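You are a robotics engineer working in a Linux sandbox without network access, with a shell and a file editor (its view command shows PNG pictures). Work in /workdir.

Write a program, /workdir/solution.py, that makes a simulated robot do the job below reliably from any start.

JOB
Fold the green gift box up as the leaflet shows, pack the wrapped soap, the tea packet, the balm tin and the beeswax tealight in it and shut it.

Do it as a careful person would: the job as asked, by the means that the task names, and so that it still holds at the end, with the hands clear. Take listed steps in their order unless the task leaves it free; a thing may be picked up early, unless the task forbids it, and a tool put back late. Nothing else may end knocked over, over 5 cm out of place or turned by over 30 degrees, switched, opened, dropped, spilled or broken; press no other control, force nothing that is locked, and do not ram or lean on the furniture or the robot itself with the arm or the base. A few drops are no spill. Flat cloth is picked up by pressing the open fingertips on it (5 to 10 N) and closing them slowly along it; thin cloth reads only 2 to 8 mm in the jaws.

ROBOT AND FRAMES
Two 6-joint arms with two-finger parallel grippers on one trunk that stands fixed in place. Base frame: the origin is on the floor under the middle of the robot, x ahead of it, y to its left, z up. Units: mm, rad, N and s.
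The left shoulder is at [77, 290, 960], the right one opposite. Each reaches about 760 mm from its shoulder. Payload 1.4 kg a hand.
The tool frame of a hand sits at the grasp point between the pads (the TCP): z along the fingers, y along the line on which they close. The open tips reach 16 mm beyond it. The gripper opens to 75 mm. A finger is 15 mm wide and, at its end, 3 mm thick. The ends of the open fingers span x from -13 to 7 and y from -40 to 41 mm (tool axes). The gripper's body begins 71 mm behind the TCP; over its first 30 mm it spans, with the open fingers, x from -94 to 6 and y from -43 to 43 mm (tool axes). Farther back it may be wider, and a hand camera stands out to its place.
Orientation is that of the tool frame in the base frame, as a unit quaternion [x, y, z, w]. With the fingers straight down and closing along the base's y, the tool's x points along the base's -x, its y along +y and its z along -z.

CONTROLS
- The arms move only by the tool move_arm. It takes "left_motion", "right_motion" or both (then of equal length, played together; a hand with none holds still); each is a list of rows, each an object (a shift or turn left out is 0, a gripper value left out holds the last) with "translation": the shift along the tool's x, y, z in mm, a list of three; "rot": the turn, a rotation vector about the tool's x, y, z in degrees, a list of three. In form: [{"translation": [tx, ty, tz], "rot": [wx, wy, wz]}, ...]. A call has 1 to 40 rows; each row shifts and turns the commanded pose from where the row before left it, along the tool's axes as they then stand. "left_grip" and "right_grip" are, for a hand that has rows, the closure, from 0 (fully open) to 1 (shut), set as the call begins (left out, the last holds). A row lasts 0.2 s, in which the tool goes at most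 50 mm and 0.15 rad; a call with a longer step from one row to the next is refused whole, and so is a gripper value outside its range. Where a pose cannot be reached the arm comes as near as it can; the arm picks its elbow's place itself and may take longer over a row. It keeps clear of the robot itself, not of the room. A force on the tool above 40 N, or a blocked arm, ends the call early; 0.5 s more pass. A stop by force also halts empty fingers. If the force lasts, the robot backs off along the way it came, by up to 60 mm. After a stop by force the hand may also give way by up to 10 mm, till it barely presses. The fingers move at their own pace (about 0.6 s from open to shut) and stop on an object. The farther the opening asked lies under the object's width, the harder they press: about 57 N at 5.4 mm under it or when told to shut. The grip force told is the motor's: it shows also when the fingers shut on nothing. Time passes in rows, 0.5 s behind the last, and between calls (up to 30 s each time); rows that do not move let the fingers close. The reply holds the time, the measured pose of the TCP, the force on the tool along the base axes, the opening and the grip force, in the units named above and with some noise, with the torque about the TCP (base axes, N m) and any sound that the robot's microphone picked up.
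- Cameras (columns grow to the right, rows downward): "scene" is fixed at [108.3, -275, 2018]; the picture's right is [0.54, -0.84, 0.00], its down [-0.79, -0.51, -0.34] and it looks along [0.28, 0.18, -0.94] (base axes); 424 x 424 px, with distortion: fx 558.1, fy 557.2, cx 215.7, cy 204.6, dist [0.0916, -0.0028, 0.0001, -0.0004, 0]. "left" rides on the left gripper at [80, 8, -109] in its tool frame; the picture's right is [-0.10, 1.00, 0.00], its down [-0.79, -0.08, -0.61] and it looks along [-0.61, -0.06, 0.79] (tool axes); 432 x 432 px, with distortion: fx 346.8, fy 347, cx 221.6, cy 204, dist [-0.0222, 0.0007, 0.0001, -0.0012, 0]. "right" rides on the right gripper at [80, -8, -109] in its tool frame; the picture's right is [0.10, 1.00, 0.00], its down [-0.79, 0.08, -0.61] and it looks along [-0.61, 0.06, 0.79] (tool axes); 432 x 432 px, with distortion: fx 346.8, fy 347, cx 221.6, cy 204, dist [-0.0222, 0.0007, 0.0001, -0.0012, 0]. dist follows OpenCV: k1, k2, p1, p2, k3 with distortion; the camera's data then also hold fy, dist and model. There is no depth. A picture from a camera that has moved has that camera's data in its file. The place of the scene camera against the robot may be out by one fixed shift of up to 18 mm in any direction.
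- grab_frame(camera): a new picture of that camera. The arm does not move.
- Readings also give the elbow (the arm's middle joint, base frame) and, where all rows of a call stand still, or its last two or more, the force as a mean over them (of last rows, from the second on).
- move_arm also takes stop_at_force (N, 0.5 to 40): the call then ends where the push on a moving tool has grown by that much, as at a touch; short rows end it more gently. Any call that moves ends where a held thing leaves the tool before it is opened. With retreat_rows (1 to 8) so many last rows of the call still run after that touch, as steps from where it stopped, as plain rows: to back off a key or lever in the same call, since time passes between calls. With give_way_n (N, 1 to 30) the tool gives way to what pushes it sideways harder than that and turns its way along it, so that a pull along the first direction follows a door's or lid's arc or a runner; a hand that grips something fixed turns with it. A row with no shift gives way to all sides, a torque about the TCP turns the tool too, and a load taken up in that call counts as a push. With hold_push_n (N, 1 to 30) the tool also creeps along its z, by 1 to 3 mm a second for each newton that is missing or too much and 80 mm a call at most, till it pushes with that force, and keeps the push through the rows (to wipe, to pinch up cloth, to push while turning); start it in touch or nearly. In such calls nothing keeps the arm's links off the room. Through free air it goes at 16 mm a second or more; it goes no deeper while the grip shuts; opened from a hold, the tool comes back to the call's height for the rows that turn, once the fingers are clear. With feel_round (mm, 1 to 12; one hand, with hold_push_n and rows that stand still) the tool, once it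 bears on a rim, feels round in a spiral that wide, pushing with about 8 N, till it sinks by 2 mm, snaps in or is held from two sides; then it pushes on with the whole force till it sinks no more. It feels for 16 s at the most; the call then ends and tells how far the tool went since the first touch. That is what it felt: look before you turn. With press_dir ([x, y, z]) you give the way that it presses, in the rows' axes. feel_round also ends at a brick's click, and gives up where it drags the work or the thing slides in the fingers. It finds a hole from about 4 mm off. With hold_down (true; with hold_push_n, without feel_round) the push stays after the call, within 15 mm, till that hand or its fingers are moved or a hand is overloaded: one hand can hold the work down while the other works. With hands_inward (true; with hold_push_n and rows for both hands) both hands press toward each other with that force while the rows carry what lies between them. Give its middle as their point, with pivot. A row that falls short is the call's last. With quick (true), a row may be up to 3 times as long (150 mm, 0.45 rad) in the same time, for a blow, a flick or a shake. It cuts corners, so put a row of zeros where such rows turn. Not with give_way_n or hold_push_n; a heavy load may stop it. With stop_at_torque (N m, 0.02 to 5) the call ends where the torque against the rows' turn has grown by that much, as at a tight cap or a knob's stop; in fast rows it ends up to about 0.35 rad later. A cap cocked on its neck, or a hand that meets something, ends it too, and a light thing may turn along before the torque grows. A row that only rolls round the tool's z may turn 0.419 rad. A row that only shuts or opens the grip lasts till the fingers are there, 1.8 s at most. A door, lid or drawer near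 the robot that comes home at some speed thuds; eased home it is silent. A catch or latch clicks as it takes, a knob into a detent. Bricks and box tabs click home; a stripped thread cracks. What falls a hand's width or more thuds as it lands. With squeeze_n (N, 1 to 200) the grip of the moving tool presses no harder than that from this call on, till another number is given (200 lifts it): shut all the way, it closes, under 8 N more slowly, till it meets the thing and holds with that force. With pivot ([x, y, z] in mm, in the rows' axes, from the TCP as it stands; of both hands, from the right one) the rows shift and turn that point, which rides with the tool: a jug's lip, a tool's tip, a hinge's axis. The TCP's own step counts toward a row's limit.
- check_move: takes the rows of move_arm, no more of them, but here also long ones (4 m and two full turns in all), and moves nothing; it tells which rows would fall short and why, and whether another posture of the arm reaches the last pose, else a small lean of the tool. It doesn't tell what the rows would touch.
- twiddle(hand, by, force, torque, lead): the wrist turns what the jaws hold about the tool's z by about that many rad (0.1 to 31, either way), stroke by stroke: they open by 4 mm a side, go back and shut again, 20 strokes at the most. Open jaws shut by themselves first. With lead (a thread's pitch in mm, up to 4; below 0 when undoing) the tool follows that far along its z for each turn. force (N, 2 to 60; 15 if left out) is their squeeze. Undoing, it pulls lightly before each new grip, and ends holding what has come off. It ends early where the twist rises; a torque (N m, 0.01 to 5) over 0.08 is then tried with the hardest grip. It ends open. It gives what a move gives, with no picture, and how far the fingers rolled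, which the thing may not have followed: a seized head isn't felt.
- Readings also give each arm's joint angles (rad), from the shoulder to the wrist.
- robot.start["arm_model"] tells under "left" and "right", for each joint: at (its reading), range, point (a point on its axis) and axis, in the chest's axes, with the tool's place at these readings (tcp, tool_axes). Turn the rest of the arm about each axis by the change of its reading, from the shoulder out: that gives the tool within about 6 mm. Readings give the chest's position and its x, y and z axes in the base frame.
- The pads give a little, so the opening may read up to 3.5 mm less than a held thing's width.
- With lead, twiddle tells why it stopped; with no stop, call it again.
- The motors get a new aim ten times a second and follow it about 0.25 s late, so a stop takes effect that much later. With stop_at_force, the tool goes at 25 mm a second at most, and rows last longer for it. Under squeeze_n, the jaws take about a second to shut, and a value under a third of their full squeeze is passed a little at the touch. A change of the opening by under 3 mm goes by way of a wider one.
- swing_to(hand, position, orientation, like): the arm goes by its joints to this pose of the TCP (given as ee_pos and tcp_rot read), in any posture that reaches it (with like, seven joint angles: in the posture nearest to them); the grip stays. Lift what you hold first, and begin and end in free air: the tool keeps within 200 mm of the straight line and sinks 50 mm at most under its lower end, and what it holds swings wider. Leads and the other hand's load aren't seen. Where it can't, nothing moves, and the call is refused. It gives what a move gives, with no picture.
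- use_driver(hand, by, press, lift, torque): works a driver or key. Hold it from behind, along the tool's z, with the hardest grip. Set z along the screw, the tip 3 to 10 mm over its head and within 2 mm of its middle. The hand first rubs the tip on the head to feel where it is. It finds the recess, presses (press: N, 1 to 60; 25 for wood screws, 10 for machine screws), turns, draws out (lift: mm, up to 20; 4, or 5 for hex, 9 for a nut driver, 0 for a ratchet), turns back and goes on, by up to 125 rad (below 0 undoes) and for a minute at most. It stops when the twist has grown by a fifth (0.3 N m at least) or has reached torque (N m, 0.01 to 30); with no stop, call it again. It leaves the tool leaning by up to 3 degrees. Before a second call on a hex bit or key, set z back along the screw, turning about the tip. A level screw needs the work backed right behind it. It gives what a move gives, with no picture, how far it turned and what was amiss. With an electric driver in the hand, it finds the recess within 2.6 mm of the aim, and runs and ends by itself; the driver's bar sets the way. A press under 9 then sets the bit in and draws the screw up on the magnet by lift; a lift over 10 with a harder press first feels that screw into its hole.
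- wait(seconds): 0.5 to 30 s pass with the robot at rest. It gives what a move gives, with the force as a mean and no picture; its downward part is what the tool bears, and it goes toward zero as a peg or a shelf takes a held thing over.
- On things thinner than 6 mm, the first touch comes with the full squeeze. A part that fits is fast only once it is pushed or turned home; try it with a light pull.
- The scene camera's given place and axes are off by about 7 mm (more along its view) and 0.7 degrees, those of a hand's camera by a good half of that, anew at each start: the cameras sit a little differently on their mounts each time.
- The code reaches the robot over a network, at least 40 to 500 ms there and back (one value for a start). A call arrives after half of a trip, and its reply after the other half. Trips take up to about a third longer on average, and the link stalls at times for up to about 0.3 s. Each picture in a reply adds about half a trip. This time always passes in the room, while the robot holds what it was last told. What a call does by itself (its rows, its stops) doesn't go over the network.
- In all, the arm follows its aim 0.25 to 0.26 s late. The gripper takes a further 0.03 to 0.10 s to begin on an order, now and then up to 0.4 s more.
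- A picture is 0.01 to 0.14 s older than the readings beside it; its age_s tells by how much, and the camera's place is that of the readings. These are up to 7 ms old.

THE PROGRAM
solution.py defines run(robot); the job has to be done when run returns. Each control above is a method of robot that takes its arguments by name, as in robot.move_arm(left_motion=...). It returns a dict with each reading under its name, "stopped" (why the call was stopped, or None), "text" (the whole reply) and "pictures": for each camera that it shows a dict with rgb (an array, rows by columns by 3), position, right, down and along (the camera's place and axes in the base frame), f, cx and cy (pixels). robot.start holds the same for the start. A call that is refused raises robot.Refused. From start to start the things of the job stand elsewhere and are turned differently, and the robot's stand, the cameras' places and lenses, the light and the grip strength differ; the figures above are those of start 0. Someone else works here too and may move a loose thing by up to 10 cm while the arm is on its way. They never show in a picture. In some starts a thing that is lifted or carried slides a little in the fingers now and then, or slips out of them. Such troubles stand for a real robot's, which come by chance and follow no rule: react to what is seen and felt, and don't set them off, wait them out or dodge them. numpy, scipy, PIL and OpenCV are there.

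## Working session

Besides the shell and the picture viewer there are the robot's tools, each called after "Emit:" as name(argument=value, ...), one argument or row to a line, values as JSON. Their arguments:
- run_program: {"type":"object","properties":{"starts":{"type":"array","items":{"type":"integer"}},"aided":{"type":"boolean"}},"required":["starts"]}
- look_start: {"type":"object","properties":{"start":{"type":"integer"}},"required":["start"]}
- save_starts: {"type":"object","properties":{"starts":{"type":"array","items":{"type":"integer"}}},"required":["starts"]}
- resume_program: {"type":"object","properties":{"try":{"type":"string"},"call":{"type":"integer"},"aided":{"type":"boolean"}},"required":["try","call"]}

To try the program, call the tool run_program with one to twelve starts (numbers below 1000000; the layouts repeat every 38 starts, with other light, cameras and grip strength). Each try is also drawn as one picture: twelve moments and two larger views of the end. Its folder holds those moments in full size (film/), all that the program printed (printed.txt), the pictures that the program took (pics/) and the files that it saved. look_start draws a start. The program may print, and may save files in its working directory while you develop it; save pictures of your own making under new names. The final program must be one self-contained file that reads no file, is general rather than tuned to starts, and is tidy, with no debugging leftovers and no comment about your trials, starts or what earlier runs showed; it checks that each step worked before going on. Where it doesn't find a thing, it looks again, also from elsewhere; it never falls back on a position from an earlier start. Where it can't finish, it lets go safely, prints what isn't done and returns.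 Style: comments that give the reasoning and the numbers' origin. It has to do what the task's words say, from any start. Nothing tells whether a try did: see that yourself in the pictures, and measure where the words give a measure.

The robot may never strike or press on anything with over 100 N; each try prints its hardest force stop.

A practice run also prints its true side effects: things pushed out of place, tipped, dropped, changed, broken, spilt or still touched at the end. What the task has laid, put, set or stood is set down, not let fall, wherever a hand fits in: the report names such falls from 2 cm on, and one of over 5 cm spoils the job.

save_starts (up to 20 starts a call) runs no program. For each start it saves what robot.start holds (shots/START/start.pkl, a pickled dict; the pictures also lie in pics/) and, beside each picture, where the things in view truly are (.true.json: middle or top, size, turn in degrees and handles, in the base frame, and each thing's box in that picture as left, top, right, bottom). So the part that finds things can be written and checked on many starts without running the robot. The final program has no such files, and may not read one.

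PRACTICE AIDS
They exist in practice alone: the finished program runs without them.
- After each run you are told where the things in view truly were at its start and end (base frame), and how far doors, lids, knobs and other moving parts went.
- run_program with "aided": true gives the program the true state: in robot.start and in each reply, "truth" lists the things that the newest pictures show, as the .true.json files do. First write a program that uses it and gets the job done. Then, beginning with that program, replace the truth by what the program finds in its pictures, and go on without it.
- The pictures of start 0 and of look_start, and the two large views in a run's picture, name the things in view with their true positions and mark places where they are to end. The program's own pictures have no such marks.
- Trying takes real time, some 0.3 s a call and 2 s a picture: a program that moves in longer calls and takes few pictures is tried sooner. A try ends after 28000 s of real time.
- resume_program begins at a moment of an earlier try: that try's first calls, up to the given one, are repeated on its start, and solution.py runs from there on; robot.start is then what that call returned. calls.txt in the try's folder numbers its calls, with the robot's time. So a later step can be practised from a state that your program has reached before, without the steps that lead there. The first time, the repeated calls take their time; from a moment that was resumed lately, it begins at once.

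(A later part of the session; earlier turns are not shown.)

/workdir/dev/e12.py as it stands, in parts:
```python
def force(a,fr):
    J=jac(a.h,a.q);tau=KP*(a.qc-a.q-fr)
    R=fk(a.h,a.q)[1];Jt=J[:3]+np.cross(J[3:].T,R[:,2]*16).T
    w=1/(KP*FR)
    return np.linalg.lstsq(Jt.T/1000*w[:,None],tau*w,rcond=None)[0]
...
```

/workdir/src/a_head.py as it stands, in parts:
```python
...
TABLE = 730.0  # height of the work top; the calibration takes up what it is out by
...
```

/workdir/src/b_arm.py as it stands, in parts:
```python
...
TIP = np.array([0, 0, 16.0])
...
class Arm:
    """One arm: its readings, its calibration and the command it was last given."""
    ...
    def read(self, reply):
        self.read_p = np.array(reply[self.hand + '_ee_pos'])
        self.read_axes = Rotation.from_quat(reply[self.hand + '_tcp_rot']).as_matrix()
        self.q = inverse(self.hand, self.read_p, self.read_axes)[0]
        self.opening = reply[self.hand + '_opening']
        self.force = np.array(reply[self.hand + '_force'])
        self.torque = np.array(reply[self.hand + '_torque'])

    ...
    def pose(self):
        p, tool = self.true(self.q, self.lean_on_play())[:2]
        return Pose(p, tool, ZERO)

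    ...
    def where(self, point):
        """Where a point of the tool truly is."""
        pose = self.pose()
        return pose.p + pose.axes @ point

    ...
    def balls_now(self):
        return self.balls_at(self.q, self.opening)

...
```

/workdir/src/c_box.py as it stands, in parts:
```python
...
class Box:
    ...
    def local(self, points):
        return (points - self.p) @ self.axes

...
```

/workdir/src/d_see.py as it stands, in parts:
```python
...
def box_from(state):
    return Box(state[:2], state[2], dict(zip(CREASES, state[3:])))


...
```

```bash
cd /workdir; for s in 0 1 2 3 4 5 7 11 16 30; do grep -B3 -A1 "stopped" runs/059_start$s/lines.txt | grep -B3 -A1 "held thing\|force on" | cut -c1-170 | sed "s/^/$s: /"; done; grep -h heard runs/059_start*/lines.txt | sed 's/^[0-9]* *//' | cut -c1-70 | sed 's/[0-9.]* s//' | sort | uniq -c
```

```text
1: 102   state 100 cpu 40
1: 102 plan Overfold side+ -4 ('right', (-35, -1, 15, -10), ((-45, 50, 3.0), 183))
1: 104   confirm 0.54 [-1.3  1.   0. ] -0.1 87
1: 107 stopped stopped in row 3 (right hand): the force on the tool passed its limit at 40 N (the readings are from after the stop); th
1: 112 box 0.90 [ 394. -238.] -30 side+ 19 front ear+ -0 back ear+ 2 | off [ 8. -2.] -0 top=10 inner=9
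1: --
1: 403 plan Overfold front 6 ('right', (0, -1, 30, -10), ((0, 20, 3.0), 49))
1: 405   confirm 0.87 [ 0.7 -0.2  0. ] 0.3 124
1: 411   edge 9.4 lifted [32.2 28.1] False | front 30
1: 412 stopped stopped in row 8 (right hand): the force on the tool passed its limit at 40 N (the readings are from after the stop); th
1: 417 box 0.86 [396.  12.] 2 front 11 top 90 | off [10. -2.] -0 top=82 inner=13
2: 170 gift tea packet ['0.58+0.47'] [521.5 184.5 730. ] 56
2: 170 carry balm tin 14 left 0 [377.5 126. ] -> [553. 377.] 0
2: 173 gift balm tin ['0.44+0.49'] [385. 128. 730.] 0
2: 181 stopped stopped in row 1 (left hand): the force on the tool passed its limit at 40 N (the readings are from after the stop); the
2: 186 box 0.88 [ 408. -205.] -4  | off [-3.  1.] 1 top=5 inner=17
2: --
2: 186 best place [ 463. -100.] 0 -3 value 22 of 195 119
2: 186 carry balm tin 14 left 0 [385. 128.] -> [553. 377.] 0
2: 188 gift balm tin ['0.41+0.49'] [385. 127. 730.] 0
2: 196 stopped stopped in row 1 (left hand): the force on the tool passed its limit at 40 N (the readings are from after the stop); the
2: 201 box 0.88 [ 409. -206.] -4  | off [-2.  0.] 1 top=5 inner=17
3: 497 plan RollIn front 5 ('right', (-1, 25), ((0, 110, 3.0), 5))
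3: 499   confirm 0.62 [0.3 1.  0. ] 0.3 137
3: 509   upright | front 90 top 3 inner 90 front ear+ 90 front ear- 90 side+ 84 side- 87
3: 510 stopped stopped in row 5 (right hand): the held thing left the tool; the commanded pose is now the measured one
3: 515 box 0.66 [323. -13.] -2 front 52 top 76 inner 6 side+ 83 side- 86 front ear+ 91 front ear- 83 wing- -2 | off [7. 1.] 0 top=3 inner=89 front ear+=84
3: --
3: 536   confirm 0.49 [0.1 0.3 0. ] 0.6 178
3: 545   upright | front 90 top 3 inner 89 front ear+ 90 front ear- 90 side+ 83 side- 87
3: 547   down 3 N tip 45 | front 89 top 5 inner 114 front ear+ 90 front ear- 90
3: 548 stopped stopped in row 1 (right hand): the held thing left the tool; the commanded pose is now the measured one
3: 553 box 0.67 [322.  -7.] -1 front 52 top 77 inner 5 side+ 82 side- 85 front ear+ 82 front ear- 82 | off [6. 1.] 1 top=3 inner=89 wing-=0
3: --
3: 575   down 3 N tip 13 | front 90 top 11 inner 126 front ear+ 90 front ear- 90
3: 577   squeezed 29.7 | front 90 top 17 inner 129
3: 578   opened | front 90 top 26 inner 127
3: 580 stopped stopped in row 7 (right hand): the held thing left the tool; the commanded pose is now the measured one
3: 585 box 0.71 [318.  -3.] 0 front 51 top 90 inner 5 lid 3 side+ 87 side- 87 front ear+ 88 front ear- 90 | off [7. 0.] 0 top=16 inner=90 lid=6 front ear+=85 front ear-=85 w
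4: 255   state 253 cpu 176
4: 255 plan FoldEar front ear- 2 ('right', (-1, 0, 10), ((0, 170, 3.0), 6))
4: 257   confirm 0.86 [ 1.2 -0.4  0. ] -0.1 90
4: 263 stopped stopped in row 2 (right hand): the force on the tool passed its limit at 44 N (the readings are from after the stop); th
4: 268 box 0.83 [ 406. -153.] 359 side- 82 front ear- -43 | off [ 3. -1.] -1 top=4 inner=17
4: --
4: 371   state 369 cpu 192
4: 371 plan Overfold front 6 ('right', (0, -1, 30, -10), ((0, 20, 3.0), 117))
4: 373   confirm 0.68 [-0.2 -1.1  0. ] 0.3 122
4: 379 stopped stopped in row 3 (right hand): the force on the tool passed its limit at 40 N (the readings are from after the stop); th
4: 385 box 0.79 [ 390. -142.] 355 front -5 top 83 inner 9 | off [ 3. -3.] -0 front=1 top=7 inner=86
5: 124   rock -3 op 75.2 pin [-4.8  1.5 -1.1] | side- 13
5: 125   rock -3 op 67.2 pin [-2.9  0.7 -1.7] | side- 13
5: 126   rock -3 op 67.2 pin [-2.8  0.5 -1.8] | side- 13
5: 127 stopped stopped in row 10 (left hand): the force on the tool passed its limit at 40 N (the readings are from after the stop); th
5: 132 box 0.75 [382. -86.] 14 side- 24 | off [ 0. -6.] -0 top=4
5: --
5: 381   down 3 N tip 40 | front 90 top 26 inner 98 front ear+ 92 front ear- 90
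5: 382   down 3 N tip 32 | front 90 top 28 inner 103 front ear+ 92 front ear- 90
5: 383   down 3 N tip 25 | front 90 top 31 inner 107 front ear+ 91 front ear- 90
5: 384 stopped stopped in row 3 (right hand): the held thing left the tool; the commanded pose is now the measured one
5: 389 box 0.44 [ 405. -128.] 16 front 119 top 90 inner 119 side+ 82 side- 86 front ear+ 92 front ear- 92 | off [ 0. -5.] -1 front=52 top=23 inner=84 front ear+=83 front ear
5: --
5: 652   state 650 cpu 228
5: 652 plan FoldEar front ear- -8 ('right', (-1, 0, -30), ((0, 170, 3.0), 23))
5: 654   confirm 0.72 [ 1.4 -0.9  0. ] -0.0 151
5: 661 stopped stopped in row 2 (right hand): the force on the tool passed its limit at 42 N (the readings are from after the stop); th
5: 666 box 0.80 [ 384. -122.] -4 inner 62 side- 87 front ear- 94 | off [-0. -6.] -1 front=52 top=30 inner=84 front ear+=84 front ear-=86
7: 496 plan RollIn front 8 ('right', (-1, 25), ((0, 95, 3.0), 54))
7: 498   confirm 0.91 [-0.2 -1.1  0. ] 0.3 141
7: 506   upright | front 84 top 76 inner 7 front ear+ 100 front ear- 96 side+ 83 side- 85
7: 507 stopped stopped in row 4 (right hand): the held thing left the tool; the commanded pose is now the measured one
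7: 512 box 0.58 [392.  27.] 3 front 49 top 72 inner 94 side+ 88 side- 88 front ear+ 86 front ear- 88 | off [ 8. -0.] 0 top=88 inner=8
11: 387 plan FoldEar front ear- 9 ('left', (1, 12, -30), ((0, 170, 3.0), 14))
11: 389   confirm 0.80 [0.8 0.3 0. ] -0.2 176
11: 394   pinched 2.2 | front ear- -21
11: 398 stopped stopped in row 2 (left hand): the held thing left the tool; the commanded pose is now the measured one
11: 403 box 0.87 [ 352. -120.] 193 side- 70 front ear- 1 back ear- -15 | off [-9. -4.] -0 
11: --
11: 587   down 3 N tip 41 | front 88 top 97 inner 18 front ear+ 90 front ear- 90
11: 588   down 3 N tip 31 | front 88 top 98 inner 29 front ear+ 90 front ear- 90
11: 589   down 3 N tip 23 | front 89 top 98 inner 39 front ear+ 90 front ear- 90
11: 590 stopped stopped in row 3 (left hand): the held thing left the tool; the commanded pose is now the measured one
11: 595 box 0.00 [361.  16.] 181 front 75 top -1 inner -1 side+ 71 side- 75 front ear+ 47 front ear- 90 | off [ 56. -11.] 15 front=90 top=59 inner=120 back=-20 side+=90 side-
30: 616   state 614 cpu 288
30: 616 plan FoldEar front ear- -5 ('right', (-1, 0, 25), ((0, 170, 3.0), 3))
30: 618   confirm 0.50 [ 1.4 -2.6  0. ] -0.1 222
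30: 625 stopped stopped in row 1 (right hand): the force on the tool passed its limit at 40 N (the readings are from after the stop); th
30: 630 box 0.67 [ 401. -134.] 389 inner 42 side- 89 front ear- 81 | off [-2.  3.] 1 front=52 top=29 inner=88 front ear+=85 front ear-=87
      3 heard: click, click
      1 heard: thud
```

```bash
cd /workdir; awk '$1>=572 && $1<=600' runs/059_start11/lines.txt | cut -c1-190; echo; awk '$1>=434 && $1<=462' runs/059_start16/lines.txt | cut -c1-170; awk '$1>=572 && $1<=585' runs/059_start1/lines.txt | cut -c1-190;
```

```text
572 box 0.77 [363.  15.] 181 front 49 top 83 | off [-8. -2.] -0 top=72 inner=13
572   state 570 cpu 227
572 plan RollIn front 8 ('left', (1, -25), ((0, 110, 3.0), 38))
574   confirm 0.78 [ 1.5 -0.6  0. ] -0.1 142
584   upright | front 90 top 72 inner 13 front ear+ 95 front ear- 95 side+ 86 side- 86
586   down 3 N tip 53 | front 83 top 85 inner 14 front ear+ 89 front ear- 89
587   down 3 N tip 41 | front 88 top 97 inner 18 front ear+ 90 front ear- 90
588   down 3 N tip 31 | front 88 top 98 inner 29 front ear+ 90 front ear- 90
589   down 3 N tip 23 | front 89 top 98 inner 39 front ear+ 90 front ear- 90
590 stopped stopped in row 3 (left hand): the held thing left the tool; the commanded pose is now the measured one
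595 box 0.00 [361.  16.] 181 front 75 top -1 inner -1 side+ 71 side- 75 front ear+ 47 front ear- 90 | off [ 56. -11.] 15 front=90 top=59 inner=120 back=-20 side+=90 side-=90 front ear+=90
598 box 0.01 [213. 162.] 133 front 83 top 90 inner 98 side+ 63 side- 39 front ear+ 90 front ear- 80 | off [-122.   -3.] 64 front=90 top=60 inner=120 back=50 side+=90 side-=90 front ear-=90 b

434 box 0.73 [ 411. -141.] 13 front 51 top 77 front ear+ 81 | off [ 1. -2.] -1 top=72 inner=9
434   state 432 cpu 171
434 plan RollIn front 9 ('right', (-1, 25), ((0, 95, 3.0), 54))
436   confirm 0.88 [-0.  -0.5  0. ] 0.4 137
445   upright | front 91 top 72 inner 9 front ear+ 101 front ear- 97 side+ 86 side- 86
447   down 3 N tip 49 | front 90 top 90 inner 12 front ear+ 91 front ear- 90
448   down 3 N tip 41 | front 90 top 98 inner 18 front ear+ 90 front ear- 90
449   down 3 N tip 34 | front 90 top 99 inner 25 front ear+ 90 front ear- 90
450   down 3 N tip 22 | front 90 top 99 inner 38 front ear+ 90 front ear- 90
451   down 3 N tip 11 | front 90 top 98 inner 46 front ear+ 90 front ear- 90
453   squeezed 8.4 | front 90 top 72 inner 109
454   heard: click, click
454   opened | front 89 top 85 inner 94
459 box 0.66 [ 411. -139.] 14 front 88 top 90 inner 98 side+ 89 side- 89 front ear+ 90 front ear- 90 | off [ 1. -0.] -0 top=85 inner=94
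462 box 0.66 [ 411. -139.] 14 front 88 top 24 inner 97 side+ 89 side- 89 front ear+ 87 front ear- 85 | off [1. 0.] -0 top=85 front ear-=90
575 box 0.54 [396.  17.] 4 wing+ 19 | off [9. 2.] -0 front=89 top=85 inner=94 front ear-=90 back ear-=91
575   state 573 cpu 202
575 plan Overfold wing+ -40 (None, None, None)
575 best place [493. -50.] 30 3 value -2 of 192 75
575 carry balm tin 15 right 0 [385.  190.5] -> [ 613. -261.] 0
577 gift balm tin [] None None
580 gift balm tin [] None None
583 gift balm tin [] None None
```

```bash
cd /workdir; cat > /tmp/mv2.py <<'E'
# usage: mv2.py RUN START hand from to : true-ish tip in box frame etc.
exec(open('/tmp/lib.py').read())
np.set_printoptions(precision=0)
L=pickle.load(open(f'/workdir/runs/{sys.argv[1]}_start{sys.argv[2]}/log.pkl','rb'));M=dict(L['moves']);h=sys.argv[3];a0,b0=int(sys.argv[4]),int(sys.argv[5])
S=L['states'][max(k for k in L['states'] if k<=a0)];box=box_from(S['box'])
for n in range(a0,b0+1):
    if n not in M: continue
    r=M[n];a=Arm(h,r);a.errors=S['errors'][h];P=a.pose();B=a.balls_now();low=B[47:,2]-B[47:,3]-TABLE
    print(n,'t%.0f'%r['t'],'tip',a.where(TIP),'local',box.local(a.where(TIP)),'z',100*P.axes[:,2]@box.axes,'x',100*P.axes[:,0]@box.axes,'F',a.force@box.axes,'op %.1f'%a.opening,'low %.0f'%low.min(),'STOP' if r['stopped'] else '')
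E
python3 /tmp/mv2.py 059 11 left 586 593; echo; python3 /tmp/mv2.py 059 2 left 174 184; echo;  python3 /tmp/mv2.py 059 1 right 103 109;echo;  python3 /tmp/mv2.py 059 1 right 404 413; echo; python3 /tmp/mv2.py 059 4 right 256 264; echo; python3 /tmp/mv2.py 059 4 right 372 380; echo;python3 /tmp/mv2.py 059 5 left 119 128
```

```text
586 t1165 tip [359.  72. 778.] local [  4. -57.  48.] z [-40.  38. -84.] x [ 92.  15. -37.] F [-0. -2. -2.] op 35.8 low 182 
587 t1166 tip [357.  68. 766.] local [  5. -53.  36.] z [-39.  27. -88.] x [ 92.   9. -38.] F [ 2. -3.  3.] op 35.9 low 179 
588 t1167 tip [358.  66. 760.] local [  4. -51.  30.] z [-40.  16. -90.] x [ 92.   6. -39.] F [ 4. -5.  6.] op 36.3 low 178 
589 t1168 tip [359.  65. 753.] local [  3. -50.  23.] z [-40.   3. -92.] x [ 92.   1. -40.] F [ 1. -5.  6.] op 35.9 low 174 
590 t1170 tip [361.  66. 749.] local [  1. -51.  19.] z [-41.   1. -91.] x [ 91.   1. -41.] F [1. 1. 2.] op 36.3 low 169 STOP
591 t1172 tip [362.  64. 749.] local [  0. -49.  19.] z [-41.   2. -91.] x [ 91.   1. -41.] F [0. 1. 0.] op 50.1 low 170 
592 t1174 tip [347.  65. 816.] local [ 15. -50.  86.] z [-41.   1. -91.] x [ 91.   0. -41.] F [-0. -1. -3.] op 50.9 low 236 
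593 t1177 tip [301.  91. 922.] local [ 61. -77. 192.] z [ -3.  24. -97.] x [100.   5.  -1.] F [ 1. -1. -3.] op 8.1 low 267 

174 t389 tip [382. 135. 754.] local [-52. 336.  24.] z [ 61.  17. -78.] x [-76. -18. -63.] F [-0. -1.  2.] op 73.9 low 159 
175 t390 tip [387. 130. 753.] local [-46. 332.  23.] z [ 61.  16. -77.] x [-75. -19. -63.] F [-3.  2.  1.] op 73.9 low 158 
176 t392 tip [388. 128. 755.] local [-46. 330.  25.] z [ 62.  16. -77.] x [-74. -19. -64.] F [ 0.  1. -3.] op 73.9 low 159 
177 t393 tip [389. 128. 758.] local [-45. 330.  28.] z [ 62.  16. -76.] x [-74. -19. -64.] F [ 1.  1. -4.] op 73.9 low 162 
178 t394 tip [381. 134. 738.] local [-52. 335.   8.] z [ 62.  18. -77.] x [-74. -18. -64.] F [-5.  3. 13.] op 73.4 low 142 
179 t395 tip [383. 135. 738.] local [-50. 336.   8.] z [ 62.  18. -77.] x [-75. -16. -64.] F [-14.   6.  19.] op 72.9 low 142 
180 t396 tip [384. 135. 737.] local [-50. 336.   7.] z [ 62.  17. -77.] x [-75. -16. -64.] F [-18.   8.  25.] op 72.9 low 141 
181 t398 tip [386. 127. 738.] local [-48. 329.   8.] z [ 62.  15. -77.] x [-75. -17. -63.] F [-2. -0.  5.] op 52.9 low 143 STOP
182 t400 tip [385. 129. 739.] local [-48. 331.   9.] z [ 61.  16. -77.] x [-76. -16. -63.] F [-3.  1.  5.] op 66.8 low 143 
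183 t402 tip [363. 123. 806.] local [-70. 323.  76.] z [ 62.  15. -77.] x [-75. -18. -64.] F [ 1.  1. -3.] op 67.1 low 210 
184 t409 tip [ 238. -104. 1006.] local [-177.   88.  276.] z [ 77. -15. -62.] x [63. 29. 72.] F [ 1.  4. -1.] op 0.1 low 270 

103 t257 tip [ 547. -279.  790.] local [151.  42.  60.] z [-16.  26. -95.] x [ -4. -97. -25.] F [-9. -5. -0.] op 0.0 low 210 
105 t261 tip [ 548. -278.  790.] local [151.  43.  60.] z [-16.  26. -95.] x [ -4. -97. -25.] F [-9. -4. -0.] op 0.0 low 210 
106 t262 tip [ 544. -278.  743.] local [148.  41.  13.] z [-17.  25. -95.] x [ -4. -97. -24.] F [ 1. -0.  1.] op 0.0 low 162 
107 t263 tip [ 534. -277.  734.] local [139.  38.   4.] z [-18.  24. -95.] x [ -5. -97. -24.] F [-3. -1. -0.] op 0.0 low 151 STOP
108 t265 tip [ 534. -277.  734.] local [139.  37.   4.] z [-18.  24. -95.] x [ -5. -97. -24.] F [-3. -2.  1.] op 0.0 low 151 
109 t267 tip [ 536. -290.  795.] local [147.  27.  65.] z [-19.  24. -95.] x [ -5. -97. -23.] F [-0.  1. -4.] op 0.0 low 211 

404 t957 tip [ 400. -126.  781.] local [   2. -138.   51.] z [ 49.  14. -86.] x [-87.   8. -49.] F [ 0. -1.  2.] op 0.0 low 195 
406 t961 tip [ 399. -125.  781.] local [   1. -138.   51.] z [ 49.  14. -86.] x [-87.   8. -48.] F [ 1. -1.  3.] op 0.0 low 195 
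407 t962 tip [ 397. -128.  734.] local [  -2. -140.    4.] z [ 48.  15. -86.] x [-88.   7. -48.] F [-1.  0.  5.] op 0.0 low 148 
408 t963 tip [ 403. -126.  736.] local [   4. -138.    6.] z [ 49.  16. -86.] x [-87.   8. -49.] F [-4. -1.  3.] op 0.0 low 150 
409 t964 tip [ 404. -127.  737.] local [   5. -139.    7.] z [ 50.  15. -85.] x [-87.   8. -49.] F [-1. -1. -1.] op 0.0 low 150 
410 t967 tip [ 403. -119.  734.] local [   4. -131.    4.] z [ 50.  13. -86.] x [-87.   6. -49.] F [ -7. -15.  16.] op 0.0 low 148 
411 t970 tip [404. -99. 763.] local [   7. -111.   33.] z [ 50.  19. -84.] x [-86.   8. -50.] F [ 1. -8. -4.] op 0.0 low 174 
412 t973 tip [ 398. -120.  736.] local [  -1. -132.    6.] z [ 47.  17. -86.] x [-88.   7. -47.] F [0. 0. 0.] op 0.0 low 150 STOP
413 t975 tip [ 398. -121.  736.] local [  -1. -133.    6.] z [ 48.  17. -86.] x [-88.   7. -47.] F [-1.  0.  0.] op 0.0 low 150 

256 t564 tip [ 295. -248.  813.] local [-112.  -95.   83.] z [   3.    3. -100.] x [-18.  98.   2.] F [-0. -1. -2.] op 45.3 low 230 
258 t568 tip [ 296. -248.  813.] local [-111.  -95.   83.] z [   3.    2. -100.] x [-18.  98.   2.] F [ 1. -2. -3.] op 45.3 low 231 
259 t569 tip [ 289. -248.  796.] local [-117.  -95.   66.] z [   1.    2. -100.] x [-18.  98.   2.] F [ 0. -1.  2.] op 45.3 low 214 
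260 t570 tip [ 294. -247.  793.] local [-113.  -94.   63.] z [   1.    2. -100.] x [-17.  99.   2.] F [-3. -2.  0.] op 45.3 low 210 
261 t571 tip [ 297. -246.  796.] local [-110.  -93.   66.] z [   3.    3. -100.] x [-18.  98.   2.] F [ 0. -1. -3.] op 45.3 low 213 
262 t573 tip [ 279. -246.  773.] local [-128.  -92.   43.] z [  -4.    4. -100.] x [-17.  98.   5.] F [-4. -8. 30.] op 44.1 low 186 
263 t574 tip [ 283. -245.  764.] local [-124.  -92.   34.] z [  -2.    3. -100.] x [-16.  99.   4.] F [-0. -0. -2.] op 43.8 low 180 STOP
264 t576 tip [ 276. -245.  769.] local [-131.  -92.   39.] z [  -5.    3. -100.] x [-16.  99.   4.] F [-1.  1. -2.] op 57.9 low 181 

372 t781 tip [ 378. -288.  779.] local [   1. -140.   49.] z [ 49.  14. -86.] x [-87.   6. -48.] F [ 4. -1. -1.] op 0.1 low 194 
374 t785 tip [ 380. -287.  780.] local [   2. -139.   50.] z [ 49.  14. -86.] x [-87.   7. -49.] F [ 3. -0. -1.] op 0.1 low 194 
375 t786 tip [ 379. -290.  733.] local [   2. -142.    3.] z [ 49.  14. -86.] x [-87.   6. -48.] F [-1.  0. 10.] op 0.1 low 148 
376 t787 tip [ 380. -290.  734.] local [   3. -142.    4.] z [ 49.  15. -86.] x [-87.   7. -49.] F [ 1. -1.  4.] op 0.1 low 148 
377 t788 tip [ 382. -286.  735.] local [   4. -138.    5.] z [ 49.  15. -86.] x [-87.   8. -49.] F [-1. -1. -2.] op 0.1 low 149 
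378 t790 tip [ 384. -284.  738.] local [   6. -136.    8.] z [ 50.  16. -85.] x [-87.   8. -50.] F [-0. -1. -4.] op 0.1 low 151 
379 t791 tip [ 385. -279.  735.] local [   7. -131.    5.] z [ 50.  17. -85.] x [-86.   8. -50.] F [ 0. -0.  0.] op 0.1 low 148 STOP
380 t793 tip [ 385. -279.  735.] local [   7. -131.    5.] z [ 50.  17. -85.] x [-86.   8. -50.] F [-1.  1.  0.] op 0.1 low 148 

119 t268 tip [ 282. -112.  731.] local [-102.   -0.    1.] z [  2. -25. -97.] x [  1.  97. -25.] F [-2.  1. 18.] op 74.8 low 154 
120 t270 tip [ 283. -112.  731.] local [-101.   -1.    1.] z [  2. -25. -97.] x [  1.  97. -25.] F [-2.  3. 21.] op 71.0 low 154 
121 t271 tip [ 281. -113.  731.] local [-103.   -2.    1.] z [  2. -25. -97.] x [  1.  97. -25.] F [ 1. -0. 20.] op 71.0 low 154 
122 t274 tip [ 288. -111.  744.] local [-96.  -2.  14.] z [-37. -24. -90.] x [ -9.  97. -23.] F [-1.  2. 24.] op 65.5 low 153 
123 t275 tip [ 281. -113.  746.] local [-103.   -1.   16.] z [-38. -26. -89.] x [-10.  97. -24.] F [ 3. -3. 21.] op 74.4 low 154 
124 t277 tip [ 276. -115.  732.] local [-108.   -2.    2.] z [  1. -26. -97.] x [  1.  97. -26.] F [ 1. -4. 18.] op 75.2 low 155 
125 t278 tip [ 281. -113.  730.] local [-103.   -2.    0.] z [  3. -26. -97.] x [  0.  97. -26.] F [-3.  3. 19.] op 67.2 low 154 
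126 t280 tip [ 282. -113.  730.] local [-102.   -2.    0.] z [  3. -25. -97.] x [  0.  97. -25.] F [-3.  2. 21.] op 67.2 low 154 
127 t284 tip [ 283. -115.  748.] local [-101.   -4.   18.] z [-49. -26. -83.] x [-13.  97. -23.] F [-0. -1.  2.] op 47.8 low 146 STOP
128 t285 tip [ 278. -117.  752.] local [-107.   -4.   22.] z [-51. -26. -82.] x [-14.  97. -22.] F [-1.  1.  2.] op 61.4 low 148 
```

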